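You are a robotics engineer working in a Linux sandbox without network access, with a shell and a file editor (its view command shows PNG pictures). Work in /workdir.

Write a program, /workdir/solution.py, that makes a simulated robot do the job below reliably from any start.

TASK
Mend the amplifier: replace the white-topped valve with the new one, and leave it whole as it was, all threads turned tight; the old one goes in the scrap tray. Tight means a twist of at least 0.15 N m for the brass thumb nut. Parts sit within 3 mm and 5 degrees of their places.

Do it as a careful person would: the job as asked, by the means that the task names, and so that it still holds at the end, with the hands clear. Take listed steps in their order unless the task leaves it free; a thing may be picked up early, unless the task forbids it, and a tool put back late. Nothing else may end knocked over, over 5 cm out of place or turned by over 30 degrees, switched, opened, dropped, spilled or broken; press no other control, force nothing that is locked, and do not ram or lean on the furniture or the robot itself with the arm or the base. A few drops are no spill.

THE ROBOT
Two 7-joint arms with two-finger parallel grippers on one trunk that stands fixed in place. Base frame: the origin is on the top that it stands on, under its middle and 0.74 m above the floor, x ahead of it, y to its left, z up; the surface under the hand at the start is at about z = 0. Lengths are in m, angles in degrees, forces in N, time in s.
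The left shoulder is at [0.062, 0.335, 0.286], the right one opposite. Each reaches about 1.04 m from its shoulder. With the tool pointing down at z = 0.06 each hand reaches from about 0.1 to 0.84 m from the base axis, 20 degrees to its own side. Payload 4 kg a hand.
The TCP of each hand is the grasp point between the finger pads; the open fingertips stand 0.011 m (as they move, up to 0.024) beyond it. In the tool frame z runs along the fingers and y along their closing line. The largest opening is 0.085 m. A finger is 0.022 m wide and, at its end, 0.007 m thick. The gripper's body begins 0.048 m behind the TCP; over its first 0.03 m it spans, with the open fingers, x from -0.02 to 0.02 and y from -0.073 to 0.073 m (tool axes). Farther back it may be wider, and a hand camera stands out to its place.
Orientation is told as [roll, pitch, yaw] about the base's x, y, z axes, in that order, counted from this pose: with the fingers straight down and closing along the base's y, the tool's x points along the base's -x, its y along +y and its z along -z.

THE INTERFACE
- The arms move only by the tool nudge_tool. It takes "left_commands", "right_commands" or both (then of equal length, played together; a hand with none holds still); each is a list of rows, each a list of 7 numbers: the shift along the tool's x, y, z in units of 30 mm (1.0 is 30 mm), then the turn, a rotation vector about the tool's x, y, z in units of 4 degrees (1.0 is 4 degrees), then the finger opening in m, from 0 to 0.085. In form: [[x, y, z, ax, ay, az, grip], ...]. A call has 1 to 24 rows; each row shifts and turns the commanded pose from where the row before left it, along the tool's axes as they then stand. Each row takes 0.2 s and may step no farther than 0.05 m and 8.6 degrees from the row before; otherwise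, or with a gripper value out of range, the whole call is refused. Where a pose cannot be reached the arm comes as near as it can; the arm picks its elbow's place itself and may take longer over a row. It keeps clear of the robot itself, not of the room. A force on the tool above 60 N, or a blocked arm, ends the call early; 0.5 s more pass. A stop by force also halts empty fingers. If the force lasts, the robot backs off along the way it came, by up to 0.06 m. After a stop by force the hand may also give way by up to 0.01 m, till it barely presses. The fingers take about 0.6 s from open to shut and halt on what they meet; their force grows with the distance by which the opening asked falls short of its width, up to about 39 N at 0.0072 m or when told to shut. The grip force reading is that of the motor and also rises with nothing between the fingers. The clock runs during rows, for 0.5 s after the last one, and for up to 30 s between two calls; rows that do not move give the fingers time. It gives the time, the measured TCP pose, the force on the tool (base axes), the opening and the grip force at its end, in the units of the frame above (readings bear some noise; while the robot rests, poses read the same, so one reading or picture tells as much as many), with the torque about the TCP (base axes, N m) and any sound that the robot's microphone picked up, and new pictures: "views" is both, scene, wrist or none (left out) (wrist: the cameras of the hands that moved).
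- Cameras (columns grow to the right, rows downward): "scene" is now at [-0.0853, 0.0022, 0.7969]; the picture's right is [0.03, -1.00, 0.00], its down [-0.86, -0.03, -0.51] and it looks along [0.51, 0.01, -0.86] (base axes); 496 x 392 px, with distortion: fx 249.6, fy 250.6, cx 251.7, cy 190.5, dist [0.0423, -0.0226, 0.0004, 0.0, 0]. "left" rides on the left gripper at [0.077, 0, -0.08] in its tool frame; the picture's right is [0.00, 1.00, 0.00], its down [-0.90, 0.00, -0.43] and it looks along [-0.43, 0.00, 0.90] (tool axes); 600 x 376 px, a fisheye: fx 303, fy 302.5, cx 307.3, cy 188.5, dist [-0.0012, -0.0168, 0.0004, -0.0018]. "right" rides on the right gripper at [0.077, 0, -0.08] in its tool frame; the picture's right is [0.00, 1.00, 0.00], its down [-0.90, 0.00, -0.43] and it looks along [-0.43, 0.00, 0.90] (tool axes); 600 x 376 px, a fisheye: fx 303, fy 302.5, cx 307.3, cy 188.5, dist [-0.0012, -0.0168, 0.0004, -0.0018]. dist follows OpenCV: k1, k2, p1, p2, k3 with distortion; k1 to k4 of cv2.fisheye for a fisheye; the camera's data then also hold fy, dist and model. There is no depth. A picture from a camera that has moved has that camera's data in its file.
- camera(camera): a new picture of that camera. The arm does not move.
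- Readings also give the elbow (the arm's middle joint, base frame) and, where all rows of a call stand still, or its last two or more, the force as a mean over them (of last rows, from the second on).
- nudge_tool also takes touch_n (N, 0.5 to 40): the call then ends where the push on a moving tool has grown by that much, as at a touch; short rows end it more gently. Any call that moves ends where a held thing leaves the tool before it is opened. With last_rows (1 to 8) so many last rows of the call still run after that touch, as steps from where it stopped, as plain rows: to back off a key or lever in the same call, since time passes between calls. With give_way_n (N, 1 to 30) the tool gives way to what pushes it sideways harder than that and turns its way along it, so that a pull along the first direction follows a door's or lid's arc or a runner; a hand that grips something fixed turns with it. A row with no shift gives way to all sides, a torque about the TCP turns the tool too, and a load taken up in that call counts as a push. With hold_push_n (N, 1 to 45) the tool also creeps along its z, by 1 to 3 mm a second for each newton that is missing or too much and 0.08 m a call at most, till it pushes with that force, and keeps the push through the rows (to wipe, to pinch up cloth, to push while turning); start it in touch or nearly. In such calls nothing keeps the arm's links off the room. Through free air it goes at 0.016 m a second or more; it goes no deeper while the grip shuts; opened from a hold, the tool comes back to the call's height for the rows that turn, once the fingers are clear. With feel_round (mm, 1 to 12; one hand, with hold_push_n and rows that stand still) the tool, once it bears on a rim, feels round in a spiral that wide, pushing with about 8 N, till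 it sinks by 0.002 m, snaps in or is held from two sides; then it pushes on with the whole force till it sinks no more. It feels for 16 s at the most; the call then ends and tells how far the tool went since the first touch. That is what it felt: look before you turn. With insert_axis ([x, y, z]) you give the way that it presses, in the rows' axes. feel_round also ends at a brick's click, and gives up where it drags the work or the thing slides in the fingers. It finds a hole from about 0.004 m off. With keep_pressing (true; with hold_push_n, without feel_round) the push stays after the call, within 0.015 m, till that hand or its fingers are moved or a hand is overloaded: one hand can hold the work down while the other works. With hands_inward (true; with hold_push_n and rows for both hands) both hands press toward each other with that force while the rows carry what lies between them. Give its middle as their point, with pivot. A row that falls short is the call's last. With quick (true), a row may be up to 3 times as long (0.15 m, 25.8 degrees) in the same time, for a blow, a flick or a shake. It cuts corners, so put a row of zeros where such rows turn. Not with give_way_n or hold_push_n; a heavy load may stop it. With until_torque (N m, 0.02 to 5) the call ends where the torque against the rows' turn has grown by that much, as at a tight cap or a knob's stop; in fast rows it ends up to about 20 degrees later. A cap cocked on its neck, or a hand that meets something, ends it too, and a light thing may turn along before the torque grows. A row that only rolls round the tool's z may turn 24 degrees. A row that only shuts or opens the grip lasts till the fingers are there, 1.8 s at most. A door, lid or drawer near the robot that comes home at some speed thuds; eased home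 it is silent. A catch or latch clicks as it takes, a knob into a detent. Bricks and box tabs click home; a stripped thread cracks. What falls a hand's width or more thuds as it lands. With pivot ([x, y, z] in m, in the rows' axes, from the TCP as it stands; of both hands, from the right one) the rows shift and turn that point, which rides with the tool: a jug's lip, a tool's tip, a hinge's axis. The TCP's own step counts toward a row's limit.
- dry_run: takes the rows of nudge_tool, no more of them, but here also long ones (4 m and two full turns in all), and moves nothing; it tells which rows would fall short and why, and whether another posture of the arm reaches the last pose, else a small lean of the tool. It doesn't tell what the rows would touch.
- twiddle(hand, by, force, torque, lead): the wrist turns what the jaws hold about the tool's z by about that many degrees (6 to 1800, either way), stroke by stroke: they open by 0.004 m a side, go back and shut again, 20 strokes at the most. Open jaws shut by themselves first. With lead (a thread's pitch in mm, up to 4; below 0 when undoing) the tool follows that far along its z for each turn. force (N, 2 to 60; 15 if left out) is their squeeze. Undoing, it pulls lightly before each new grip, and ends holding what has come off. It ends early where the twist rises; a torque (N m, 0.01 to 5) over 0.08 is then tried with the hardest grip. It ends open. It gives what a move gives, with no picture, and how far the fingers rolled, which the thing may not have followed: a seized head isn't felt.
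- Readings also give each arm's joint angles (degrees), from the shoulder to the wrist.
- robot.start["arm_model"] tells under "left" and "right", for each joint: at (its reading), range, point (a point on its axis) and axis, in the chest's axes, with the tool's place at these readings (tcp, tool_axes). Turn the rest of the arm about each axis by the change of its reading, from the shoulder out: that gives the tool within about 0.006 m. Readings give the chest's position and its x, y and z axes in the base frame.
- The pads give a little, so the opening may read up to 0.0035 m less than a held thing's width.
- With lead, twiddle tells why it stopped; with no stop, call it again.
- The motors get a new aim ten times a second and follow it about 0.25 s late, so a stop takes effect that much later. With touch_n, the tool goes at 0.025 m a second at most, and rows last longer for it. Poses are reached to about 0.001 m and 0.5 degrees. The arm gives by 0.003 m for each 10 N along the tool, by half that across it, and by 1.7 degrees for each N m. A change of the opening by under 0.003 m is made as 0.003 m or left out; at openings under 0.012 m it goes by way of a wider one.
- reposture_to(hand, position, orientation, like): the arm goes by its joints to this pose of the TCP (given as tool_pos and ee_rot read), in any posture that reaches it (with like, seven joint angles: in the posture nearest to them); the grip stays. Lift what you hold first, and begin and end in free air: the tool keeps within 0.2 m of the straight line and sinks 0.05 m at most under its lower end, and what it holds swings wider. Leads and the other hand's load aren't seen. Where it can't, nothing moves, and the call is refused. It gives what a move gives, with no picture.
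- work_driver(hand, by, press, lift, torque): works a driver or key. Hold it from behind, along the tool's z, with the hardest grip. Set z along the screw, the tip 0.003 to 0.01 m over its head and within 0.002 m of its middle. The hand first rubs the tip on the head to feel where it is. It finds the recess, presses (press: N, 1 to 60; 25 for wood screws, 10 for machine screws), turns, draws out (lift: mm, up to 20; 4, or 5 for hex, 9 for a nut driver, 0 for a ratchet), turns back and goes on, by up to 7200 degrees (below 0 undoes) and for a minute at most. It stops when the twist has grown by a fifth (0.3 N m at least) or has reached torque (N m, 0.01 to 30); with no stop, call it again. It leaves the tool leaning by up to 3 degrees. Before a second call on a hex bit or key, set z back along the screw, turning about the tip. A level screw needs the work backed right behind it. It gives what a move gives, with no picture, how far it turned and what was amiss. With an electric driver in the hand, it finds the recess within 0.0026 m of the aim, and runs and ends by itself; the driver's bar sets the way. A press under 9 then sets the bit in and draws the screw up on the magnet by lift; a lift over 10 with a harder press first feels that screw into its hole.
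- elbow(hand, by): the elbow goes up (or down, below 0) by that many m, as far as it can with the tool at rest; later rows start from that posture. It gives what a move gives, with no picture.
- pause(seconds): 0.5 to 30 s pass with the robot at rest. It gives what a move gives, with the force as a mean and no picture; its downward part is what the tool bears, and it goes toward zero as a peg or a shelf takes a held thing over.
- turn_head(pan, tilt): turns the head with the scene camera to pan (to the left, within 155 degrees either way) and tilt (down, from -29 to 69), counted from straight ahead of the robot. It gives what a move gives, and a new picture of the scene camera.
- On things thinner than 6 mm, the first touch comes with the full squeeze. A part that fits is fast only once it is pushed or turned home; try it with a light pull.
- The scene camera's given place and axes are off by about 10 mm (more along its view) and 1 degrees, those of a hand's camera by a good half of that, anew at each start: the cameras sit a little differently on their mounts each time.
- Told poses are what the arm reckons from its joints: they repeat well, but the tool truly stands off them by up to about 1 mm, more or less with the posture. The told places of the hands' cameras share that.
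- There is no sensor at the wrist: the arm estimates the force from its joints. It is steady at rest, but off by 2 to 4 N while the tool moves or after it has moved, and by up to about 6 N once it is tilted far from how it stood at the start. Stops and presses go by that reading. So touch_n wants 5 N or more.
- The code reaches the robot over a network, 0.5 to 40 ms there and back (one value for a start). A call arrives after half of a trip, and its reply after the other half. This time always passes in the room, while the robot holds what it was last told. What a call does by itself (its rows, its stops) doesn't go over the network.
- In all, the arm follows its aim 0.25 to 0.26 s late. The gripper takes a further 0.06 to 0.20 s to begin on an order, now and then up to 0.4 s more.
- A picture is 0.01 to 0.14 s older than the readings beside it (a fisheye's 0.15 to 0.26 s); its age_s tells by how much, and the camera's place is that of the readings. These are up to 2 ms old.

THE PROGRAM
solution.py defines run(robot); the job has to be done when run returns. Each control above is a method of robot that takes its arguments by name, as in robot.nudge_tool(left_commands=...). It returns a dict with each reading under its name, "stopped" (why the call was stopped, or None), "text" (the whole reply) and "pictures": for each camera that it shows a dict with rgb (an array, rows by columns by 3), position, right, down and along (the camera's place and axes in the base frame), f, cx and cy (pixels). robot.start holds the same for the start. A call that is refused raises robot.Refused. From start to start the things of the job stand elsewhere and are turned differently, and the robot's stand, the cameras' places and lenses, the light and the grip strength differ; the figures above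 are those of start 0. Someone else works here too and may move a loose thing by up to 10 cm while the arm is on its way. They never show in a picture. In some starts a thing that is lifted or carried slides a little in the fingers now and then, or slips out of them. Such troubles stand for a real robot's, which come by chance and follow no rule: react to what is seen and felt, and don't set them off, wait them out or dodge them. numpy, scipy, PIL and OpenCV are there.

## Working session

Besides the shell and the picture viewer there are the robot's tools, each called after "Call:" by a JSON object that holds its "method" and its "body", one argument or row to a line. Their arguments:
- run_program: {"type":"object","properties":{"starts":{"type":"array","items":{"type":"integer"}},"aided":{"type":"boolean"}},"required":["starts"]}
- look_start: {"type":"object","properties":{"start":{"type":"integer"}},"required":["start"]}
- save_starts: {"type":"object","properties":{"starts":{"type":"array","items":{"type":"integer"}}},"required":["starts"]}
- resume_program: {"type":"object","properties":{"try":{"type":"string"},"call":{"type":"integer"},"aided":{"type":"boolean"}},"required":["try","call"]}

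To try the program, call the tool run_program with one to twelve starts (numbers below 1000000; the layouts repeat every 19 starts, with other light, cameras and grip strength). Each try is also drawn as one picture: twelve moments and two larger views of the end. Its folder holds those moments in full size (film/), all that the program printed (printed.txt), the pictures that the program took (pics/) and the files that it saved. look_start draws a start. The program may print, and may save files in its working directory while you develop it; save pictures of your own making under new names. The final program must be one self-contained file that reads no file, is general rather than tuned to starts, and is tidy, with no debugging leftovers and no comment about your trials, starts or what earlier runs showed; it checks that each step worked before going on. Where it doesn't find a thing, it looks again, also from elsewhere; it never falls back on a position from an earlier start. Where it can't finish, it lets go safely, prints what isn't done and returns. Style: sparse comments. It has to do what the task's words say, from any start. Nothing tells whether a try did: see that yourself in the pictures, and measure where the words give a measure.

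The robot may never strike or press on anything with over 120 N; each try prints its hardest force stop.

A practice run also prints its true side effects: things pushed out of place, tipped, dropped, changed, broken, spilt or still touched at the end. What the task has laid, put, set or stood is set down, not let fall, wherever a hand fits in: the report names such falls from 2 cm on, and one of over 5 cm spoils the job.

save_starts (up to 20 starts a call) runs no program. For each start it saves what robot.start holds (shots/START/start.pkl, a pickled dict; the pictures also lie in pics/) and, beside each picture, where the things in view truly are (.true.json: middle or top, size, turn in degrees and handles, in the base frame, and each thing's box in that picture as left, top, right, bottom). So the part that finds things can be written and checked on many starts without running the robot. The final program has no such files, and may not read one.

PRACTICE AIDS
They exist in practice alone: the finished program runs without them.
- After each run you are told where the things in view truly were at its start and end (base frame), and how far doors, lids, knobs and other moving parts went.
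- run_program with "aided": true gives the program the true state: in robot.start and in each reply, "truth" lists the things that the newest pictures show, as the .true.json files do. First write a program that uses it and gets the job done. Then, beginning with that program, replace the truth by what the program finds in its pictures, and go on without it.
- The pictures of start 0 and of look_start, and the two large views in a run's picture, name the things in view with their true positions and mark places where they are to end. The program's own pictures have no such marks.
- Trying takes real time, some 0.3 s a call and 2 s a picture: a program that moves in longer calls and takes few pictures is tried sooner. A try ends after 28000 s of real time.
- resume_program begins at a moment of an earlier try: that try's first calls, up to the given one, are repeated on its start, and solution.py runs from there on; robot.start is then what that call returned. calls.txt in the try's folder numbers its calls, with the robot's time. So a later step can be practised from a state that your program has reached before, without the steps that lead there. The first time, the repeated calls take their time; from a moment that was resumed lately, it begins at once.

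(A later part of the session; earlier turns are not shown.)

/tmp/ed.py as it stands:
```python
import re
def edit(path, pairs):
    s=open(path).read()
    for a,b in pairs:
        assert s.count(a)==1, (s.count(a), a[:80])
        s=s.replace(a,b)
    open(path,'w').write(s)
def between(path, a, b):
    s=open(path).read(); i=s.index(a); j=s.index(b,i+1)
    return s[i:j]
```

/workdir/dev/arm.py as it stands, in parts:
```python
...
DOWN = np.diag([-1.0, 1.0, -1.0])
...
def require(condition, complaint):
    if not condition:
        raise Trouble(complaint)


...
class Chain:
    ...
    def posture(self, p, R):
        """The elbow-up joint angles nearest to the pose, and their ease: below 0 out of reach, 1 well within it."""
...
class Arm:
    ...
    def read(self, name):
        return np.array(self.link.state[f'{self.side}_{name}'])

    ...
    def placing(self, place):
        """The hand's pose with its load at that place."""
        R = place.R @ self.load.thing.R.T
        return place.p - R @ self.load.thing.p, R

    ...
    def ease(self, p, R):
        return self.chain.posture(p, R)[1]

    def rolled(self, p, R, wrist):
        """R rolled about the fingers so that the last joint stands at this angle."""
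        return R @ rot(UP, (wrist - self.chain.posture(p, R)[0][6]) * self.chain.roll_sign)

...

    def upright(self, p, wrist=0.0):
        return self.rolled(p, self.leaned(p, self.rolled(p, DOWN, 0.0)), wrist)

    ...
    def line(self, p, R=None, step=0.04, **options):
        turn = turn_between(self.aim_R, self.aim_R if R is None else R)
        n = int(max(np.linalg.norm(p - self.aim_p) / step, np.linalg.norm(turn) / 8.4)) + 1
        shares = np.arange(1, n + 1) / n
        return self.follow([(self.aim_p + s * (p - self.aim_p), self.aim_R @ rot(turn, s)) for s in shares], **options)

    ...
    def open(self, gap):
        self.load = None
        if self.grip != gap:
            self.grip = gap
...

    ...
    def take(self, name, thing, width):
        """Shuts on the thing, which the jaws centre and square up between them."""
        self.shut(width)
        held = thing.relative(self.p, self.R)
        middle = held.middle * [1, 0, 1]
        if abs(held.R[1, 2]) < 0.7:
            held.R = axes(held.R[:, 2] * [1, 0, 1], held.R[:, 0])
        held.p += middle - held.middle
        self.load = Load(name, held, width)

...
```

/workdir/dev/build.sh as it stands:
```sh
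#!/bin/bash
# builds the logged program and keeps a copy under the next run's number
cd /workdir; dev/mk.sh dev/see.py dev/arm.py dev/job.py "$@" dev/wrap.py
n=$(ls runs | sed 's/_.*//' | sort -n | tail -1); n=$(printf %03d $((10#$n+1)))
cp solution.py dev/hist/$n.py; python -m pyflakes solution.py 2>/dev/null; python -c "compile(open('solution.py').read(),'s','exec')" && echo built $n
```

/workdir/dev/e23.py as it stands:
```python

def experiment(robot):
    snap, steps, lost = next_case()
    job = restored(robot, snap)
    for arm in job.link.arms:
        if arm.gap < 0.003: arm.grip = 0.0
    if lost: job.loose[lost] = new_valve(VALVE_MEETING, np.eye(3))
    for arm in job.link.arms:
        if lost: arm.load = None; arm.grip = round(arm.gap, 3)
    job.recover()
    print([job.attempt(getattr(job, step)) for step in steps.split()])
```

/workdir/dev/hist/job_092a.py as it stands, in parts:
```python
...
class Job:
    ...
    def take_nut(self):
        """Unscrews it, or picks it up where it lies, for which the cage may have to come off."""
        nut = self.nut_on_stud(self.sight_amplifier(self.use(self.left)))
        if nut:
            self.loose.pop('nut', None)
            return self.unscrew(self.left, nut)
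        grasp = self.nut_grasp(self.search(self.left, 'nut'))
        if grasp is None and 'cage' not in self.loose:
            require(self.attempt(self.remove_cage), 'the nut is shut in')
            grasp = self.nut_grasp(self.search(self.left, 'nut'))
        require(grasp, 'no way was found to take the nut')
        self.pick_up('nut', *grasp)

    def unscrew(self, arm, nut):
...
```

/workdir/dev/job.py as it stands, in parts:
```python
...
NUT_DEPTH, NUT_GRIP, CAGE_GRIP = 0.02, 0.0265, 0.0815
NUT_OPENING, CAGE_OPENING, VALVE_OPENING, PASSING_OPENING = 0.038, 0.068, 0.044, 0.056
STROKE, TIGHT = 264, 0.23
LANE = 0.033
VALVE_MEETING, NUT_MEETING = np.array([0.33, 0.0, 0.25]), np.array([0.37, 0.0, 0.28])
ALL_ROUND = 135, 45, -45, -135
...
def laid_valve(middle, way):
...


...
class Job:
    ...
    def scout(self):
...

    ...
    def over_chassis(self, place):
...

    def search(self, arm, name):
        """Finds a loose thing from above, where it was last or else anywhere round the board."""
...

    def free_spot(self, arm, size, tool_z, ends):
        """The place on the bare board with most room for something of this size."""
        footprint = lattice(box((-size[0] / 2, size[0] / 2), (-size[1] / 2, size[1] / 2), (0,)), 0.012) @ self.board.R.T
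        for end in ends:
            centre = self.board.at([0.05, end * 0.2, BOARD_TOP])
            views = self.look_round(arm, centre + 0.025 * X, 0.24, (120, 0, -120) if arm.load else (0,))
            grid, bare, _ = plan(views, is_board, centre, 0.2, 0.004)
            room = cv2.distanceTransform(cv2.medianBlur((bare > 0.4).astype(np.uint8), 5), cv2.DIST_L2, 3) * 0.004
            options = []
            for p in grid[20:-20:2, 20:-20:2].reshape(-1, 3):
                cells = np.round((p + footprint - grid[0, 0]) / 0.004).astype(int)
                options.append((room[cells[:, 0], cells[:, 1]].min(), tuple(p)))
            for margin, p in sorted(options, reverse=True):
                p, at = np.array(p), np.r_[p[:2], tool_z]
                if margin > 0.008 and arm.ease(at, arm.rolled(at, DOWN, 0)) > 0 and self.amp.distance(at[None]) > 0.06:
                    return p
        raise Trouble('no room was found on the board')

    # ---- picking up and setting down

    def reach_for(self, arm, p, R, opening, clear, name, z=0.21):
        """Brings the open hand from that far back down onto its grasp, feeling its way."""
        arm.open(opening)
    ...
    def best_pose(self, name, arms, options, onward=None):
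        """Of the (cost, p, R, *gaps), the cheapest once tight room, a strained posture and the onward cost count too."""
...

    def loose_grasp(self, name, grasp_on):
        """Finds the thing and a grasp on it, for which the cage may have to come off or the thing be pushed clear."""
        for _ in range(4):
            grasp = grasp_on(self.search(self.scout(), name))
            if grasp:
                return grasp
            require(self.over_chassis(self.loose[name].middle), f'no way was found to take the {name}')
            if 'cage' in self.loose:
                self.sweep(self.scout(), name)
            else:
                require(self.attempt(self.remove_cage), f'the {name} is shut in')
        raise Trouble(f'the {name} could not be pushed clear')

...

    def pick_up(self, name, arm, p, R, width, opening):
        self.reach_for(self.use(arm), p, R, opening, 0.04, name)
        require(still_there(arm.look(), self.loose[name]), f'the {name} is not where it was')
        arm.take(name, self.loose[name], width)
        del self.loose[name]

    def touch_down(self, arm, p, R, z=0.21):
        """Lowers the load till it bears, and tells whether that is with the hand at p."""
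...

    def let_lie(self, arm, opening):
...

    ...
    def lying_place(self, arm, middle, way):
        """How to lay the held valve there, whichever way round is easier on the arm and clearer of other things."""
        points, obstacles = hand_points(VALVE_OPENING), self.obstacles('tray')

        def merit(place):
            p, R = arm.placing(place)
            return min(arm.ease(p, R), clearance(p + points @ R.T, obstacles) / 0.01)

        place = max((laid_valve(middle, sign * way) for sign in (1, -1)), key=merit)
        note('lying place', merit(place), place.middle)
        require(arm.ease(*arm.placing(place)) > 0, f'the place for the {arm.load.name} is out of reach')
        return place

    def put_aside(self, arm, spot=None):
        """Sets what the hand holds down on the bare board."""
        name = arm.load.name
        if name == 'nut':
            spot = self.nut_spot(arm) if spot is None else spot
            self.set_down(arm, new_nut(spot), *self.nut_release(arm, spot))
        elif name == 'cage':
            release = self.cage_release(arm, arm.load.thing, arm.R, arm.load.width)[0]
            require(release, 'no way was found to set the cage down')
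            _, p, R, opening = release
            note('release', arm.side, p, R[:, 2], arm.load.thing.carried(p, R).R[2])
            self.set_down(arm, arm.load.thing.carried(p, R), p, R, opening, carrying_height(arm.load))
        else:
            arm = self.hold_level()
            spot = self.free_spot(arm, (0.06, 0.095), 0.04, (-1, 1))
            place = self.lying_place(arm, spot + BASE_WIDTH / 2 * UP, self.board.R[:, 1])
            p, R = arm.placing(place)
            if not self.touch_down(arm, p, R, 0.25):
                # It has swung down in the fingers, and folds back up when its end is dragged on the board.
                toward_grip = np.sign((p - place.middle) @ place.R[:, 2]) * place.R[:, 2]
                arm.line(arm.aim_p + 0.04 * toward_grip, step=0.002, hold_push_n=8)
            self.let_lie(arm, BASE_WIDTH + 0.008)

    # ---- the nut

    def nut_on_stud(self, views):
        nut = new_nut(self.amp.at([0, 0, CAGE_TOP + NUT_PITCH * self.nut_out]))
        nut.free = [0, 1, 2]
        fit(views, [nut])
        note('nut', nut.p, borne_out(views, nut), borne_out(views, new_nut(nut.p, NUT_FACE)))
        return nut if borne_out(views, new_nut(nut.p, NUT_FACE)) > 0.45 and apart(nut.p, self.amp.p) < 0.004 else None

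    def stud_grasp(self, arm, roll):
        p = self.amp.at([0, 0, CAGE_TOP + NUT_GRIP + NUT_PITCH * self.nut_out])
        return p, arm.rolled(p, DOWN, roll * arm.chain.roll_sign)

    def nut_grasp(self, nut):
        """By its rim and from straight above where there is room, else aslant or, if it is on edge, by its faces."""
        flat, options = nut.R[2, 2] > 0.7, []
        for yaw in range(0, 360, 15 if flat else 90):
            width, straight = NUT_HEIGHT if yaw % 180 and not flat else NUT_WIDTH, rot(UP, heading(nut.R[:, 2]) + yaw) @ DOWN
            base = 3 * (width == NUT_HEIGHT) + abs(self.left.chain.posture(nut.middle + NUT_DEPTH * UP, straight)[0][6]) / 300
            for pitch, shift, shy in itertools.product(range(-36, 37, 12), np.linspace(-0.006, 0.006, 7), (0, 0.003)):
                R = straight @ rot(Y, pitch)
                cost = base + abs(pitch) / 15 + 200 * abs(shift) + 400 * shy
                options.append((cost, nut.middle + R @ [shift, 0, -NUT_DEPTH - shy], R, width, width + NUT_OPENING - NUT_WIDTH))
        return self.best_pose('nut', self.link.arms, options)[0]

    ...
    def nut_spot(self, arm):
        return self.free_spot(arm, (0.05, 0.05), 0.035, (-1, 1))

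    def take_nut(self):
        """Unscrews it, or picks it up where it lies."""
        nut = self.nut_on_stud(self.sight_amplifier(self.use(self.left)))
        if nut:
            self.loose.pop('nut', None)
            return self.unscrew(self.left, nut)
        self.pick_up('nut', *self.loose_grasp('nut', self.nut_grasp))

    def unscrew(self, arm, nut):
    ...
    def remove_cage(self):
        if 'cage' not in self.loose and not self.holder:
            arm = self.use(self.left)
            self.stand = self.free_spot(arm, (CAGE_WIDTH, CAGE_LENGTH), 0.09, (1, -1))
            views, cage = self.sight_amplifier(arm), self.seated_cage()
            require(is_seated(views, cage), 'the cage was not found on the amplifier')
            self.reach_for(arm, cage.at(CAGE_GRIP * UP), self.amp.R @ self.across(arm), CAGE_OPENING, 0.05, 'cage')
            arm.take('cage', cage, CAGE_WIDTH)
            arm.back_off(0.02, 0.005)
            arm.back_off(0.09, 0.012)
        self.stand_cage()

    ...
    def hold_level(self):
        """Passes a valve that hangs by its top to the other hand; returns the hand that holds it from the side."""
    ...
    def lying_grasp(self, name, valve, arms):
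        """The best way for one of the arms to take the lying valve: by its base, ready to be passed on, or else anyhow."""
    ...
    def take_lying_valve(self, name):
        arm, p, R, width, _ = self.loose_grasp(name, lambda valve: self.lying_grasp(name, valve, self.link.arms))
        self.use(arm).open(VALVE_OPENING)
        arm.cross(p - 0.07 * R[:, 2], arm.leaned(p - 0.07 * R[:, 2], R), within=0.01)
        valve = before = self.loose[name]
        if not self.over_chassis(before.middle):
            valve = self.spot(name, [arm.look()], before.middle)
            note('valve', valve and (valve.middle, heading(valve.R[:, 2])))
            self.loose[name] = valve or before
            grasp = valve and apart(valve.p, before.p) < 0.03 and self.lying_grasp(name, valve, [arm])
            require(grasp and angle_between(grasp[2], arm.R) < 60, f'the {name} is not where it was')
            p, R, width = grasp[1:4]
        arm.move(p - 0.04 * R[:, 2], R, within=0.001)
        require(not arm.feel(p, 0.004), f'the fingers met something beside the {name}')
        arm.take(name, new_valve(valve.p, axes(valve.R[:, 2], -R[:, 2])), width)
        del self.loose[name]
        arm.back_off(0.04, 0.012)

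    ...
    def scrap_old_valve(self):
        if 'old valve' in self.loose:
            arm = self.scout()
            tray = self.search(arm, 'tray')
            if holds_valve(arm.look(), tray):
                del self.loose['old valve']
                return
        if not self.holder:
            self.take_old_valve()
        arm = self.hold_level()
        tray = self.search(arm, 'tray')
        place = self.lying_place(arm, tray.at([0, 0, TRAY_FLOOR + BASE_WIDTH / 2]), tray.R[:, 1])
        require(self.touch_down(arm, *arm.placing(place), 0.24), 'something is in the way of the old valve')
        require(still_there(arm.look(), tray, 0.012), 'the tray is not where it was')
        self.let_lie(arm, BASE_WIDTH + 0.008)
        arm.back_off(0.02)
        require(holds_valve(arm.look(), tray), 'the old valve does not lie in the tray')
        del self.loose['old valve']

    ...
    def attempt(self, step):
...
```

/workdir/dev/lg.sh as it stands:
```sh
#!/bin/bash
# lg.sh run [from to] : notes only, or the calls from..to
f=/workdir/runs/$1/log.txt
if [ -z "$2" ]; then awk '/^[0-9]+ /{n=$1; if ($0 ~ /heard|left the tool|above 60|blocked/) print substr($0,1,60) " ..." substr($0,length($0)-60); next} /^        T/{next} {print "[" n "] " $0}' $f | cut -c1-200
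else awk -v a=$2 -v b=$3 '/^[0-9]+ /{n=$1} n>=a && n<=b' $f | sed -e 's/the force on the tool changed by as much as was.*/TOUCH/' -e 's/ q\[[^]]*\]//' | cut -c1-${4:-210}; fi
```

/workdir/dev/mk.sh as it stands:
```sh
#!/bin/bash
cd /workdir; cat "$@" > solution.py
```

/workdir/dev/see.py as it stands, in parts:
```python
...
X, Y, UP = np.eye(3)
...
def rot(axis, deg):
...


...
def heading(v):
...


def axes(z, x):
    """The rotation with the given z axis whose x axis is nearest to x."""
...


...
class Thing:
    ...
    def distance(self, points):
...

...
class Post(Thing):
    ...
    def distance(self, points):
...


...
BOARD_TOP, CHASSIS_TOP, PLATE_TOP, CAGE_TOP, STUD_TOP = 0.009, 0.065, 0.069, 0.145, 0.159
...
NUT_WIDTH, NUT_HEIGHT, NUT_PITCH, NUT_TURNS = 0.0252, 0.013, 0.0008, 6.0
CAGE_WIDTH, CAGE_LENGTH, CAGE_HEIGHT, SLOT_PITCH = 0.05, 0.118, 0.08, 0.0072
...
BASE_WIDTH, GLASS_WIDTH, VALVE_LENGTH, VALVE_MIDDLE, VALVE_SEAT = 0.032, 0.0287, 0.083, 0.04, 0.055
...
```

Call:
{"method": "resume_program", "body": {
  "try": "091_start139",
  "call": 229,
  "aided": true
}}

```text
start 139: the program ran to its end; ended at 637 s after 127 calls; force stops 0; side effects: none; picture: runs/093_start139/film.png
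truly, at the start (base frame, m): black valve cage middle [0.221, -0.01, 0.105], turned -90.0 degrees; valve middle [0.221, 0.024, 0.097], turned -90.0 degrees; valve middle [0.278, -0.212, 0.025], turned -137.0 degrees; brass thumb nut middle [0.221, -0.01, 0.152], turned -90.0 degrees; white-topped valve middle [0.221, -0.044, 0.097], turned -90.0 degrees; scrap tray top [0.185, 0.195, 0.013], turned -90.0 degrees; amplifier leaflet middle [0.501, -0.008, 0.133], turned -91.0 degrees; valve amplifier middle [0.249, -0.01, 0.084], turned -90.0 degrees; blue parts board middle [0.245, -0.01, 0.013], turned -90.0 degrees; scrap tray middle [0.185, 0.195, 0.021], turned -90.0 degrees
truly, at the end (base frame, m): black valve cage middle [0.326, 0.192, 0.049], turned -90.0 degrees; valve middle [0.221, 0.024, 0.097], turned -90.0 degrees; valve middle [0.221, -0.044, 0.097], turned -89.0 degrees; brass thumb nut middle [0.329, -0.248, 0.016], turned -6.0 degrees; white-topped valve middle [0.183, 0.196, 0.028], turned 16.0 degrees; scrap tray top [0.185, 0.195, 0.013], turned -90.0 degrees; valve amplifier middle [0.249, -0.01, 0.084], turned -90.0 degrees; blue parts board middle [0.245, -0.01, 0.013], turned -90.0 degrees; amplifier leaflet middle [0.501, -0.008, 0.133], turned -91.0 degrees; scrap tray middle [0.185, 0.195, 0.021], turned -90.0 degrees
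case ('091_start139_221','fit_new_valve',None)
fit_new_valve: the place for the new valve is out of reach
fit_new_valve: the place for the new valve is out of reach
fit_new_valve: the new valve slipped out of the right hand
[True]
```

Call:
{"method": "resume_program", "body": {
  "try": "091_start142",
  "call": 106,
  "aided": true
}}

```text
start 142: the program ran to its end; ended at 402 s after 103 calls; force stops 0; side effects: none; picture: runs/094_start142/film.png
truly, at the start (base frame, m): black valve cage middle [0.221, -0.01, 0.105], turned -90.0 degrees; valve middle [0.221, 0.024, 0.097], turned -90.0 degrees; valve middle [0.26, -0.344, 0.015], turned 156.0 degrees; brass thumb nut middle [0.221, -0.01, 0.152], turned -90.0 degrees; white-topped valve middle [0.221, -0.044, 0.097], turned -90.0 degrees; scrap tray top [0.185, 0.195, 0.013], turned -90.0 degrees; amplifier leaflet middle [0.509, -0.086, 0.133], turned -90.0 degrees; valve amplifier middle [0.249, -0.01, 0.084], turned -90.0 degrees; blue parts board middle [0.245, -0.01, 0.013], turned -90.0 degrees; scrap tray middle [0.185, 0.195, 0.021], turned -90.0 degrees
truly, at the end (base frame, m): black valve cage middle [0.327, 0.19, 0.049], turned -90.0 degrees; valve middle [0.221, 0.024, 0.097], turned -90.0 degrees; valve middle [0.26, -0.344, 0.015], turned 156.0 degrees; brass thumb nut middle [0.296, -0.205, 0.022], turned -67.0 degrees; white-topped valve middle [0.221, -0.044, 0.097], turned -90.0 degrees; scrap tray top [0.185, 0.195, 0.013], turned -90.0 degrees; scrap tray middle [0.185, 0.195, 0.021], turned -90.0 degrees; valve amplifier middle [0.249, -0.01, 0.084], turned -90.0 degrees; blue parts board middle [0.245, -0.01, 0.013], turned -90.0 degrees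; amplifier leaflet middle [0.509, -0.086, 0.133], turned -90.0 degrees
case ('091_start142_105','remove_nut remove_cage',None)
[True, True]
```

```bash
cd /workdir && dev/lg.sh 093_start139 0 62 190 | grep -v "picture" | cut -c1-190
```

```text
        T black valve cage [326,192,49] -90.0 0
        T good [221,24,97] -90.0 0
        T valve [331,29,247] 158.0 95
        T brass thumb nut [329,-248,16] -6.0 0
        T white-topped valve [183,195,28] 16.0 93
        T valve amplifier [249,-10,84] -90.0 0
        T blue parts board [245,-10,13] -90.0 0
        T scrap tray [185,195,21] -90.0 0
1 430.4 experiment.recover L4  [330.3,31.1,336.8] [-19.3,5.0,14.2] F[-0.3,1.2,-1.7] g0.0 
2 431.5 experiment.recover.open.wait L1  [330.4,31.0,335.9] [-19.3,5.0,14.2] F[-0.1,1.1,-1.5] g44.5 
3 434.2 experiment.recover.feel R11 {'touch_n': 12} [330.1,-42.0,255.5] [0.3,-82.2,89.7] F[1.1,1.1,2.4] g31.2 
        T valve [331,0,250] 158.0 95
4 435.8 hold_level.use.park.swing L {'like': '[50,-3,0,108,0,75,136]'} [239.8,113.4,315.5] [0.2,-0.2,-6.0] F[0.9,2.1,-0.7] g44.5 
5 439.2 hold_level.use.park.swing L {'like': '[20,-28,0,48,0,105,136]'} [212.8,273.1,775.4] [-44.7,-36.2,39.3] F[3.1,1.4,-2.2] g44.5 
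6 443.0 free_spot.look_round.cross.travel R16  [320.2,-208.8,245.6] [-0.2,0.1,85.9] F[2.3,1.9,-0.1] g31.2 
        T valve [321,-209,203] 97.0 177
9 447.8 free_spot.look_round.cross.travel R16  [320.5,-208.2,245.1] [0.1,0.1,-154.2] F[0.1,1.2,-0.3] g31.2 
        T valve [320,-208,203] -143.0 177
12 452.6 free_spot.look_round.cross.travel R16  [320.5,-208.2,245.0] [-0.1,-0.2,-34.3] F[0.6,1.9,-0.3] g31.2 
        T valve [321,-209,203] -23.0 176
lying place -0.793520836504677 [ 0.2714 -0.1839  0.025 ]
TROUBLE the place for the new valve is out of reach
15 456.4 experiment.recover.feel R11 {'touch_n': 12} [320.0,-208.1,275.1] [-0.1,-0.2,-33.9] F[1.5,2.7,-0.2] g31.2 
        T valve [321,-209,233] -23.0 177
16 457.1 free_spot.look_round.cross.travel R1  [320.3,-209.8,245.1] [0.2,0.2,-33.9] F[1.6,1.8,0.3] g31.2 
        T valve [321,-210,203] -23.0 177
        T valve [320,-210,203] -23.0 177
19 461.8 free_spot.look_round.cross.travel R16  [320.2,-210.1,245.6] [-0.4,0.0,-153.7] F[0.1,-0.4,-0.4] g31.2 
        T valve [320,-210,199] -142.0 177
22 466.6 free_spot.look_round.cross.travel R16  [320.4,-210.1,244.7] [0.2,-0.2,86.3] F[0.7,1.0,-0.4] g31.2 
        T valve [320,-210,198] 98.0 177
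        T valve [321,-210,199] 98.0 177
lying place -0.793520836504677 [ 0.2714 -0.1839  0.025 ]
TROUBLE the place for the new valve is out of reach
25 470.4 experiment.recover.feel R11 {'touch_n': 12} [320.5,-210.1,274.7] [0.2,-0.2,86.4] F[-0.1,1.3,-0.5] g31.2 
        T valve [320,-210,228] 98.0 177
26 471.3 free_spot.look_round.cross.travel R1  [319.5,-209.1,245.1] [0.0,0.2,86.0] F[2.2,1.1,-0.2] g31.2 
        T valve [320,-209,199] 97.0 178
29 476.0 free_spot.look_round.cross.travel R16  [320.5,-209.2,244.5] [-0.2,0.0,-154.3] F[0.1,1.3,0.8] g31.2 
        T valve [320,-209,198] -143.0 177
32 480.8 free_spot.look_round.cross.travel R16  [320.4,-208.8,244.8] [0.0,-0.1,-34.5] F[1.7,1.0,1.2] g19.2 
        T valve [322,-207,188] -27.0 176
TROUBLE the new valve slipped out of the right hand
33 481.9 experiment.recover.open.wait R1  [320.4,-208.8,244.8] [0.0,-0.1,-34.5] F[1.6,1.0,1.6] g31.6 heard: thud
        T valve [284,-235,24] -56.0 92
34 483.2 experiment.recover R4  [319.8,-208.8,295.2] [0.1,-0.1,-34.5] F[2.0,0.2,-0.6] g31.6 
35 484.1 experiment.recover.open.wait R1  [319.8,-208.8,295.2] [0.1,-0.1,-34.5] F[1.9,0.3,-0.6] g44.5 
36 485.7 search.look_round.cross.travel R5  [334.2,-218.4,210.0] [-0.3,-0.1,-66.8] F[0.4,3.3,0.1] g44.5 
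39 492.0 search.look_round.cross.travel R24  [333.6,-218.3,209.6] [0.1,-0.2,113.4] F[1.1,2.0,-0.7] g44.5 
valve spots [0.69, 0.94]
best [ 0.2825 -0.2342  0.0247 34.1944] [0.42]
top level new valve 42.47089131673177
found new valve [ 0.2825 -0.2342  0.0247] 34.19438751282153 34.19438751282153 [  0.3341  -0.2182   0.2289 -34.0239]
42 494.9 use.park.rise.move R3  [333.7,-218.4,260.4] [0.0,-0.1,113.6] F[2.3,2.7,-1.4] g44.5 
43 496.4 take_lying_valve.use.park.swing R {'like': '[50,-3,0,108,0,75,-88]'} [240.1,-113.4,315.3] [0.1,0.2,142.5] F[1.9,0.1,0.0] g44.5 
44 499.8 take_lying_valve.use.park.swing R {'like': '[20,-28,0,48,0,105,-87]'} [212.8,-272.9,774.8] [-54.8,2.0,111.5] F[-2.3,2.1,2.6] g44.5 
45 503.5 take_valve.take_lying_valve.cross.swing L {'like': '[50,-3,0,108,0,75,77]'} [239.9,112.9,315.4] [-0.1,-0.1,52.8] F[1.6,0.8,-1.0] g44.5 
46 506.0 take_valve.take_lying_valve.cross.travel L10  [271.8,-242.0,209.8] [0.5,2.5,34.5] F[-0.5,2.8,-0.4] g44.5 
47 507.1 take_valve.take_lying_valve.cross.travel L3  [272.0,-241.7,108.8] [0.3,2.5,34.6] F[0.8,2.7,-0.6] g44.5 
valve spots [0.9]
best [ 0.2851 -0.235   0.0247 33.9693] [0.44]
top level new valve 68.70157941182454
valve (array([ 0.2851, -0.235 ,  0.0247]), np.float64(33.96930596213027))
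50 509.1 fit_new_valve.take_valve.take_lying_valve.move L1  [273.7,-243.3,79.1] [0.1,2.6,34.1] F[1.2,1.7,-1.1] g44.5 
51 509.8 take_valve.take_lying_valve.move.arrive L1  [272.2,-242.9,77.3] [-0.1,2.1,34.0] F[1.1,1.7,-0.2] g44.5 
52 510.5 take_valve.take_lying_valve.move.arrive L1  [271.4,-244.1,78.6] [-0.1,2.1,34.0] F[1.5,2.4,-0.9] g44.5 
53 511.2 take_valve.take_lying_valve.move.arrive L1  [272.9,-243.8,78.7] [0.1,2.6,34.0] F[1.0,2.0,-1.0] g44.5 
54 513.8 fit_new_valve.take_valve.take_lying_valve.feel L10 {'touch_n': 7} [271.7,-243.6,38.0] [0.2,2.5,34.0] F[0.5,0.9,0.8] g44.5 
55 515.2 take_lying_valve.take.shut.wait L1  [271.6,-244.3,38.9] [0.1,2.5,34.0] F[0.5,1.2,0.2] g31.6 
        T valve [285,-235,24] -54.0 92
56 516.5 take_valve.take_lying_valve.back_off.move L4  [272.6,-243.1,78.6] [0.1,2.6,34.0] F[-0.1,1.8,-2.6] g31.6 
        T valve [286,-234,64] -54.0 92
57 518.4 present.cross.rise.move L7  [273.4,-243.1,240.7] [0.1,2.6,34.0] F[1.8,2.2,-3.1] g31.6 
        T valve [287,-234,226] -54.0 92
58 523.7 fit_new_valve.present.cross.travel L24  [317.3,-51.4,251.3] [53.4,-43.0,176.4] F[0.2,0.0,-1.7] g31.2 
        T valve [298,-62,256] 118.0 49
59 525.8 fit_new_valve.present.cross.travel L8  [331.2,12.7,254.9] [-0.6,-70.0,-89.1] F[-0.3,-0.8,-0.8] g31.2 
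        T valve [331,-7,265] 170.0 23
60 527.0 fit_new_valve.present.open.wait R1  [213.1,-272.8,775.4] [-54.9,2.0,111.5] F[-2.1,1.7,2.3] g56.4 
61 530.7 fit_new_valve.present.cross.swing R {'like': '[50,-3,0,108,0,75,-26]'} [240.1,-113.5,314.5] [0.2,0.1,-156.7] F[2.7,-0.8,0.1] g56.4 
62 535.0 fit_new_valve.present.cross.travel R19  [329.4,-31.0,338.0] [19.2,5.2,-13.9] F[-0.1,0.8,-0.7] g56.4 
```

```bash
cd /workdir && cat > /tmp/p2.py <<'EOF'
exec(open('/tmp/ed.py').read())
J='/workdir/dev/job.py'
edit(J, [
('''    def free_spot(self, arm, size, tool_z, ends):
        """The place on the bare board with most room for something of this size."""
''','''    def free_spot(self, arm, size, ends, hand_at):
        """The place on the bare board with most room for something of this size, where the hand can take its pose."""
'''),
('''            for margin, p in sorted(options, reverse=True):
                p, at = np.array(p), np.r_[p[:2], tool_z]
                if margin > 0.008 and arm.ease(at, arm.rolled(at, DOWN, 0)) > 0 and self.amp.distance(at[None]) > 0.06:
                    return p
''','''            for margin, p in sorted(options, reverse=True):
                if margin > 0.008 and self.amp.distance(np.array([p])) > 0.06 and arm.ease(*hand_at(np.array(p))) > 0:
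                    return np.array(p)
'''),
(between(J, "        place = max((laid_valve(middle, sign * way)", "    def put_aside"),
'''        return max((laid_valve(middle, sign * way) for sign in (1, -1)), key=merit)

    def lay_valve_aside(self, arm):
        def place_at(spot):
            return self.lying_place(arm, spot + BASE_WIDTH / 2 * UP, self.board.R[:, 1])

        place = place_at(self.free_spot(arm, (0.06, 0.095), (-1, 1), lambda spot: arm.placing(place_at(spot))))
        p, R = arm.placing(place)
        if not self.touch_down(arm, p, R, 0.25):
            # It has swung down in the fingers, and folds back up when its end is dragged on the board.
            toward_grip = np.sign((p - place.middle) @ place.R[:, 2]) * place.R[:, 2]
            arm.line(arm.aim_p + 0.04 * toward_grip, step=0.002, hold_push_n=8)
        self.let_lie(arm, BASE_WIDTH + 0.008)

'''),
(between(J, "            arm = self.hold_level()\n            spot = self.free_spot(arm, (0.06", "    # ---- the nut"),
"            self.lay_valve_aside(self.hold_level())\n\n"),
("return self.free_spot(arm, (0.05, 0.05), 0.035, (-1, 1))", "return self.free_spot(arm, (0.05, 0.05), (-1, 1), lambda spot: arm.plumb(spot + NUT_GRIP * UP))"),
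("self.free_spot(arm, (CAGE_WIDTH, CAGE_LENGTH), 0.09, (1, -1))", "self.free_spot(arm, (CAGE_WIDTH, CAGE_LENGTH), (1, -1), lambda spot: arm.plumb(spot + CAGE_GRIP * UP))"),
('''        p = self.amp.at([0, 0, CAGE_TOP + NUT_GRIP + NUT_PITCH * self.nut_out])
        return p, arm.rolled(p, DOWN, roll * arm.chain.roll_sign)
''','''        return arm.plumb(self.amp.at([0, 0, CAGE_TOP + NUT_GRIP + NUT_PITCH * self.nut_out]), roll * arm.chain.roll_sign)
'''),
("        require(self.touch_down(arm, *arm.placing(place), 0.24)", "        require(arm.ease(*arm.placing(place)) > 0, 'the tray is out of reach')\n        require(self.touch_down(arm, *arm.placing(place), 0.24)"),
])
edit('/workdir/dev/arm.py', [("    def upright(self, p, wrist=0.0):", "    def plumb(self, p, wrist=0.0):\n        return p, self.rolled(p, DOWN, wrist)\n\n    def upright(self, p, wrist=0.0):")])
EOF
python /tmp/p2.py; sed -i "1i ('091_start139_221','fit_new_valve',None)" dev/cases.txt; cat dev/cases.txt; dev/build.sh dev/e23.py
```

```text
('091_start139_221','fit_new_valve',None)
('075_start127_224','fit_new_valve','new valve')
('075_start127_224','fit_new_valve','new valve')
('075_start127_224','fit_new_valve','new valve')
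('075_start124_164','scrap_old_valve','old valve')
('075_start124_164','scrap_old_valve','old valve')
('075_start124_164','scrap_old_valve','old valve')
built 095
```

Call:
{"method": "resume_program", "body": {
  "try": "091_start139",
  "call": 229,
  "aided": true
}}

```text
start 139: the program ran to its end; ended at 744 s after 185 calls; force stops 0; side effects: none; picture: runs/095_start139/film.png
truly, at the start (base frame, m): black valve cage middle [0.221, -0.01, 0.105], turned -90.0 degrees; valve middle [0.221, 0.024, 0.097], turned -90.0 degrees; valve middle [0.278, -0.212, 0.025], turned -137.0 degrees; brass thumb nut middle [0.221, -0.01, 0.152], turned -90.0 degrees; white-topped valve middle [0.221, -0.044, 0.097], turned -90.0 degrees; scrap tray top [0.185, 0.195, 0.013], turned -90.0 degrees; amplifier leaflet middle [0.501, -0.008, 0.133], turned -91.0 degrees; valve amplifier middle [0.249, -0.01, 0.084], turned -90.0 degrees; blue parts board middle [0.245, -0.01, 0.013], turned -90.0 degrees; scrap tray middle [0.185, 0.195, 0.021], turned -90.0 degrees
truly, at the end (base frame, m): black valve cage middle [0.326, 0.192, 0.049], turned -90.0 degrees; valve middle [0.221, 0.024, 0.097], turned -90.0 degrees; valve middle [0.221, -0.044, 0.097], turned -90.0 degrees; brass thumb nut middle [0.329, -0.248, 0.016], turned -6.0 degrees; white-topped valve middle [0.183, 0.195, 0.028], turned 16.0 degrees; scrap tray top [0.185, 0.195, 0.013], turned -90.0 degrees; valve amplifier middle [0.249, -0.01, 0.084], turned -90.0 degrees; blue parts board middle [0.245, -0.01, 0.013], turned -90.0 degrees; amplifier leaflet middle [0.501, -0.008, 0.133], turned -91.0 degrees; scrap tray middle [0.185, 0.195, 0.021], turned -90.0 degrees
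case ('091_start139_221','fit_new_valve',None)
fit_new_valve: the new valve is not where it was
[True]
```

Call:
{"method": "resume_program", "body": {
  "try": "083_start127",
  "call": 249,
  "aided": true
}}

```text
start 127: the program ran to its end; ended at 664 s after 126 calls; force stops 0; side effects: none; picture: runs/096_start127/film.png
truly, at the start (base frame, m): black valve cage middle [0.271, -0.11, 0.105], turned -90.0 degrees; valve middle [0.271, -0.076, 0.097], turned -90.0 degrees; valve middle [0.292, -0.354, 0.025], turned -151.0 degrees; brass thumb nut middle [0.271, -0.11, 0.152], turned -90.0 degrees; white-topped valve middle [0.271, -0.144, 0.097], turned -90.0 degrees; scrap tray top [0.235, 0.095, 0.013], turned -90.0 degrees; valve amplifier middle [0.299, -0.11, 0.084], turned -90.0 degrees; amplifier leaflet middle [0.546, -0.141, 0.133], turned -88.0 degrees
truly, at the end (base frame, m): black valve cage middle [0.379, 0.091, 0.049], turned -90.0 degrees; valve middle [0.271, -0.076, 0.097], turned -90.0 degrees; valve middle [0.271, -0.144, 0.097], turned -90.0 degrees; brass thumb nut middle [0.363, -0.287, 0.016], turned -6.0 degrees; white-topped valve middle [0.234, 0.096, 0.028], turned 16.0 degrees; scrap tray top [0.235, 0.095, 0.013], turned -90.0 degrees; valve amplifier middle [0.299, -0.11, 0.084], turned -90.0 degrees; blue parts board middle [0.295, -0.11, 0.013], turned -90.0 degrees; amplifier leaflet middle [0.546, -0.141, 0.133], turned -88.0 degrees; scrap tray middle [0.235, 0.095, 0.021], turned -90.0 degrees
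case ('075_start127_224','fit_new_valve','new valve')
[True]
```

Call:
{"method": "resume_program", "body": {
  "try": "085_start127",
  "call": 249,
  "aided": true
}}

```text
start 127: the program ran to its end; ended at 633 s after 110 calls; force stops 0; side effects: none; picture: runs/097_start127/film.png
truly, at the start (base frame, m): black valve cage middle [0.271, -0.11, 0.105], turned -90.0 degrees; valve middle [0.271, -0.076, 0.097], turned -90.0 degrees; valve middle [0.292, -0.354, 0.025], turned -151.0 degrees; brass thumb nut middle [0.271, -0.11, 0.152], turned -90.0 degrees; white-topped valve middle [0.271, -0.144, 0.097], turned -90.0 degrees; scrap tray top [0.235, 0.095, 0.013], turned -90.0 degrees; valve amplifier middle [0.299, -0.11, 0.084], turned -90.0 degrees; amplifier leaflet middle [0.546, -0.141, 0.133], turned -88.0 degrees
truly, at the end (base frame, m): black valve cage middle [0.379, 0.091, 0.049], turned -90.0 degrees; valve middle [0.271, -0.076, 0.097], turned -90.0 degrees; valve middle [0.271, -0.144, 0.097], turned -89.0 degrees; brass thumb nut middle [0.363, -0.287, 0.016], turned -6.0 degrees; white-topped valve middle [0.234, 0.096, 0.028], turned 16.0 degrees; scrap tray top [0.235, 0.095, 0.013], turned -90.0 degrees; valve amplifier middle [0.299, -0.11, 0.084], turned -90.0 degrees; blue parts board middle [0.295, -0.11, 0.013], turned -90.0 degrees; amplifier leaflet middle [0.546, -0.141, 0.133], turned -88.0 degrees; scrap tray middle [0.235, 0.095, 0.021], turned -90.0 degrees
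case ('075_start127_224','fit_new_valve','new valve')
[True]
```

Call:
{"method": "resume_program", "body": {
  "try": "086_start127",
  "call": 249,
  "aided": true
}}

```text
start 127: the program ran to its end; ended at 1589 s after 569 calls; force stops 0; side effects: none; picture: runs/098_start127/film.png
truly, at the start (base frame, m): black valve cage middle [0.271, -0.11, 0.105], turned -90.0 degrees; valve middle [0.271, -0.076, 0.097], turned -90.0 degrees; valve middle [0.292, -0.354, 0.025], turned -151.0 degrees; brass thumb nut middle [0.271, -0.11, 0.152], turned -90.0 degrees; white-topped valve middle [0.271, -0.144, 0.097], turned -90.0 degrees; scrap tray top [0.235, 0.095, 0.013], turned -90.0 degrees; valve amplifier middle [0.299, -0.11, 0.084], turned -90.0 degrees; amplifier leaflet middle [0.546, -0.141, 0.133], turned -88.0 degrees
truly, at the end (base frame, m): black valve cage middle [0.379, 0.091, 0.049], turned -90.0 degrees; valve middle [0.271, -0.077, 0.097], turned -90.0 degrees; valve middle [0.304, -0.093, 0.08], turned -179.0 degrees; brass thumb nut middle [0.363, -0.287, 0.016], turned -6.0 degrees; white-topped valve middle [0.235, 0.096, 0.028], turned 16.0 degrees; scrap tray top [0.235, 0.094, 0.013], turned -90.0 degrees; valve amplifier middle [0.299, -0.111, 0.084], turned -90.0 degrees; blue parts board middle [0.295, -0.111, 0.013], turned -90.0 degrees; scrap tray middle [0.235, 0.094, 0.021], turned -90.0 degrees; amplifier leaflet middle [0.546, -0.141, 0.133], turned -88.0 degrees; pickup leaflet middle [0.58, 0.52, 0.853], turned -90.0 degrees
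case ('075_start127_224','fit_new_valve','new valve')
fit_new_valve: the new valve could not be pushed clear
fit_new_valve: the new valve could not be pushed clear
fit_new_valve: the new valve could not be pushed clear
fit_new_valve: the new valve could not be pushed clear
fit_new_valve: the new valve could not be pushed clear
fit_new_valve: the new valve could not be pushed clear
[False]
```

```bash
cd /workdir && dev/lg.sh 095_start139 12 75 190 | grep -v "picture" | cut -c1-190
```

```text
12 452.5 free_spot.look_round.cross.travel R16  [320.5,-208.3,245.2] [0.0,0.0,-34.3] F[1.2,1.9,-0.2] g31.2 
        T valve [321,-209,203] -23.0 177
15 454.3 touch_down.cross.rise.move R1  [320.1,-208.3,250.6] [0.0,0.0,-33.9] F[0.8,1.2,-1.1] g31.2 
        T valve [321,-209,208] -23.0 177
16 456.4 lay_valve_aside.touch_down.cross.travel R8  [255.3,-182.1,250.3] [0.2,-12.2,-89.8] F[1.0,0.9,-0.1] g31.2 
        T valve [256,-191,209] -78.0 165
17 457.8 lay_valve_aside.touch_down.cross.travel R4  [254.6,-182.2,117.5] [0.1,-12.1,-89.9] F[0.2,0.8,0.6] g31.2 
        T valve [255,-191,76] -78.0 165
18 459.8 put_aside.lay_valve_aside.touch_down.feel R15 {'touch_n': 7} [254.7,-182.6,90.5] [0.0,-12.1,-89.9] F[1.3,1.3,2.7] g31.2 stopped in row 7 (right hand): TOUCH
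        T valve [255,-192,49] -78.0 165
19 460.7 put_aside.lay_valve_aside.touch_down.feel R10 {'touch_n': 7} [254.6,-182.3,90.4] [0.0,-12.1,-89.9] F[1.2,1.7,2.9] g31.2 stopped in row 2 (right hand): TOUCH
        T valve [255,-192,49] -78.0 164
20 465.2 experiment.fit_new_valve.put_aside.lay_valve_aside R20 {'hold_push_n': 8} [254.7,-146.4,74.6] [0.1,-12.6,-89.9] F[1.6,-0.5,2.3] g31.2 
        T valve [255,-167,41] -73.0 131
21 466.2 lay_valve_aside.let_lie.open.wait R1  [254.5,-145.3,73.4] [0.0,-12.1,-89.8] F[1.0,0.9,-1.4] g40.0 
        T valve [255,-162,38] -70.0 122
22 467.7 lay_valve_aside.let_lie.back_off.move R5  [254.6,-132.6,132.5] [0.0,-12.0,-89.9] F[2.3,1.6,0.2] g40.0 
23 469.0 look_round.cross.rise.move R4  [254.8,-134.1,208.8] [0.1,-12.0,-89.9] F[1.2,1.1,-1.1] g40.0 
24 470.7 search.look_round.cross.travel R6  [265.0,-158.5,208.2] [0.6,0.6,-48.8] F[1.9,1.7,1.5] g40.0 
27 477.1 search.look_round.cross.travel R24  [264.6,-158.2,208.3] [-0.4,-0.4,131.0] F[0.5,2.0,1.2] g40.0 
valve spots [0.97, 0.95]
best [  0.2562  -0.1541   0.0247 -99.4128] [0.31]
top level new valve 39.394432703653976
found new valve [ 0.2562 -0.1541  0.0247] -99.41276084973379 -99.41276084973379 [ 0.2548 -0.1661  0.0627 90.073 ]
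30 481.4 use.park.rise.move R3  [264.9,-159.3,258.6] [-0.5,-0.4,131.1] F[0.9,1.1,0.0] g40.0 
31 482.9 take_lying_valve.use.park.swing R {'like': '[50,-3,0,108,0,75,-88]'} [240.1,-113.0,315.4] [-0.1,0.1,142.4] F[-0.8,2.1,0.7] g40.0 
32 486.2 take_lying_valve.use.park.swing R {'like': '[20,-28,0,48,0,105,-87]'} [213.0,-273.0,775.1] [-54.8,2.5,111.8] F[1.4,1.5,1.8] g40.0 
33 489.9 take_valve.take_lying_valve.cross.swing L {'like': '[50,-3,0,108,0,75,77]'} [239.3,112.8,315.2] [-0.1,0.0,52.9] F[0.5,1.4,0.0] g44.5 
34 492.2 take_valve.take_lying_valve.cross.travel L8  [255.6,-168.4,209.0] [0.2,-2.6,81.0] F[1.2,2.5,-1.5] g44.5 
35 493.3 take_valve.take_lying_valve.cross.travel L3  [255.9,-168.3,106.7] [0.2,-2.5,80.9] F[0.2,2.9,0.1] g44.5 
valve spots [0.96]
best [ 0.2553 -0.1567  0.0247 80.7563] [0.25]
top level new valve 36.21411736806234
valve (array([ 0.2553, -0.1567,  0.0247]), np.float64(80.7562915572621))
TROUBLE the new valve is not where it was
38 496.0 experiment.recover L4  [255.6,-169.7,157.2] [0.2,-2.4,80.9] F[0.7,0.8,-2.0] g44.5 
39 497.1 look_round.cross.rise.move L3  [255.2,-169.4,210.5] [0.2,-2.4,80.9] F[1.3,1.5,-0.9] g44.5 
40 499.2 search.look_round.cross.travel L8  [255.0,-156.1,210.6] [-0.3,-0.2,21.3] F[1.4,0.4,0.3] g44.5 
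43 505.6 search.look_round.cross.travel L24  [254.9,-156.8,209.8] [0.3,0.0,-158.4] F[0.6,1.7,-0.8] g44.5 
valve spots [0.96, 0.92]
best [  0.2498  -0.1562   0.0247 -82.2723] [0.24]
46 508.2 search.look_round.cross.travel L2  [314.2,-209.4,209.7] [-0.1,0.2,-155.3] F[1.1,2.7,0.3] g44.5 
49 514.6 search.look_round.cross.travel L24  [314.7,-209.4,209.6] [-0.1,-0.1,24.7] F[0.8,1.8,-0.7] g44.5 
valve spots [0.98, 0.89]
best [  0.2534  -0.1563   0.0247 -93.8701] [0.33]
top level new valve 39.49445660909017
52 517.4 search.look_round.cross.travel L3  [252.4,-155.5,209.9] [-0.3,-0.3,21.5] F[1.9,1.7,-0.3] g44.5 
55 523.8 search.look_round.cross.travel L24  [252.3,-156.7,210.2] [0.2,0.0,-158.5] F[1.5,1.3,-1.8] g44.5 
valve spots [0.97, 0.93]
best [   0.2593   -0.1565    0.0247 -103.6225] [0.25]
58 526.6 search.look_round.cross.travel L3  [184.7,-209.6,209.2] [0.1,0.1,-167.3] F[1.5,3.5,-0.8] g44.5 
61 533.0 search.look_round.cross.travel L24  [184.9,-209.8,210.2] [-0.1,0.0,12.7] F[-0.5,1.0,-1.3] g44.5 
valve spots [0.95, 1.0]
best [   0.2645   -0.1567    0.0247 -104.9019] [0.36]
top level new valve 35.61799240112305
64 535.8 search.look_round.cross.travel L3  [264.2,-155.4,210.5] [-0.1,-0.1,22.2] F[0.8,1.9,-0.1] g44.5 
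67 542.2 search.look_round.cross.travel L24  [263.8,-156.7,209.9] [0.0,0.1,-157.7] F[0.1,1.4,0.3] g44.5 
valve spots [0.97, 0.91]
best [  0.2576  -0.1563   0.0247 -99.1626] [0.26]
top level new valve 39.470177332560226
found new valve [ 0.2576 -0.1563  0.0247] -99.16261928351807 -99.16261928351807 [ 0.2553 -0.1567  0.0247 80.7563]
70 548.9 take_valve.take_lying_valve.cross.travel L16  [254.4,-170.8,209.4] [-0.3,-2.3,80.7] F[1.4,3.5,0.9] g44.5 
71 550.0 take_valve.take_lying_valve.cross.travel L3  [255.4,-171.1,106.9] [-0.3,-2.3,80.9] F[-0.1,1.7,-0.5] g44.5 
valve spots [0.94]
best [  0.2559  -0.1542   0.0247 -94.2653] [0.44]
top level new valve 33.55021985371907
valve (array([ 0.2559, -0.1542,  0.0247]), np.float64(-94.2652634563932))
74 553.2 fit_new_valve.take_valve.take_lying_valve.move L1  [254.1,-167.9,77.6] [-0.3,-2.3,85.7] F[0.4,2.7,0.5] g44.5 
75 555.9 fit_new_valve.take_valve.take_lying_valve.feel L11 {'touch_n': 7} [254.7,-166.3,37.4] [-0.2,-2.5,85.9] F[0.8,2.7,1.4] g44.5 
```

```bash
cd /workdir && cat > /tmp/p3.py <<'EOF'
exec(open('/tmp/ed.py').read())
J='/workdir/dev/job.py'
edit(J, [
(between(J, "    def loose_grasp(self", "    def pick_up("), ""),
("LANE = 0.033\n", ""),
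("        self.pick_up('nut', *self.loose_grasp('nut', self.nut_grasp))\n",
'''        grasp = self.nut_grasp(self.search(self.left, 'nut'))
        if grasp is None and 'cage' not in self.loose and self.over_chassis(self.loose['nut'].middle):
            require(self.attempt(self.remove_cage), 'the nut is shut in')
            grasp = self.nut_grasp(self.search(self.left, 'nut'))
        require(grasp, 'no way was found to take the nut')
        self.pick_up('nut', *grasp)
'''),
('"""Unscrews it, or picks it up where it lies."""', '"""Unscrews it, or picks it up where it lies, for which the cage may have to come off."""'),
('''        arm, p, R, width, _ = self.loose_grasp(name, lambda valve: self.lying_grasp(name, valve, self.link.arms))
''','''        valve = before = self.search(self.scout(), name)
        grasp = self.lying_grasp(name, valve, self.link.arms)
        require(grasp, f'no way was found to take the {name}')
        arm, p, R, width, _ = grasp
'''),
("        valve = before = self.loose[name]\n", ""),
("arm.aim_p + 0.04 * toward_grip", "arm.aim_p + 0.05 * toward_grip"),
(between(J, "        flat, options = nut.R[2, 2] > 0.7, []", "        return self.best_pose('nut', self.link.arms, options)[0]"),
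'''        options = []
        for yaw in range(0, 360, 15):
            straight = rot(UP, heading(nut.R[:, 2]) + yaw) @ DOWN
            facing = min(abs(nut.R[:, 2] @ straight[:, 1]), 1)
            span, width = NUT_HEIGHT * facing + NUT_WIDTH * np.sqrt(1 - facing**2), NUT_HEIGHT if facing > 0.4 else NUT_WIDTH
            if 0.4 < facing < 0.6:
                continue
            wrist = self.left.chain.posture(nut.middle + NUT_DEPTH * UP, straight)[0][6]
            base = 3 * (width == NUT_HEIGHT) + 400 * (span - width) + abs(wrist) / 300
            for pitch, shift, shy in itertools.product(range(-36, 37, 12), np.linspace(-0.006, 0.006, 7), (0, 0.003)):
                R = straight @ rot(Y, pitch)
                cost = base + abs(pitch) / 15 + 200 * abs(shift) + 400 * shy
                options.append((cost, nut.middle + R @ [shift, 0, -NUT_DEPTH - shy], R, width, span + NUT_OPENING - NUT_WIDTH))
'''),
])
edit('/workdir/dev/arm.py', [('''        if abs(held.R[1, 2]) < 0.7:
            held.R = axes(held.R[:, 2] * [1, 0, 1], held.R[:, 0])
''','''        held.R = axes(held.R[:, 2] * (X + UP if abs(held.R[1, 2]) < 0.6 else Y), held.R[:, 0])
''')])
EOF
python /tmp/p3.py; sed -n '/def take_lying_valve/,/# ---- the valves/p' dev/job.py; dev/build.sh
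```

```text
    def take_lying_valve(self, name):
        valve = before = self.search(self.scout(), name)
        grasp = self.lying_grasp(name, valve, self.link.arms)
        require(grasp, f'no way was found to take the {name}')
        arm, p, R, width, _ = grasp
        self.use(arm).open(VALVE_OPENING)
        arm.cross(p - 0.07 * R[:, 2], arm.leaned(p - 0.07 * R[:, 2], R), within=0.01)
        if not self.over_chassis(before.middle):
            valve = self.spot(name, [arm.look()], before.middle)
            note('valve', valve and (valve.middle, heading(valve.R[:, 2])))
            self.loose[name] = valve or before
            grasp = valve and apart(valve.p, before.p) < 0.03 and self.lying_grasp(name, valve, [arm])
            require(grasp and angle_between(grasp[2], arm.R) < 60, f'the {name} is not where it was')
            p, R, width = grasp[1:4]
        arm.move(p - 0.04 * R[:, 2], R, within=0.001)
        require(not arm.feel(p, 0.004), f'the fingers met something beside the {name}')
        arm.take(name, new_valve(valve.p, axes(valve.R[:, 2], -R[:, 2])), width)
        del self.loose[name]
        arm.back_off(0.04, 0.012)

    # ---- the valves
built 099
```

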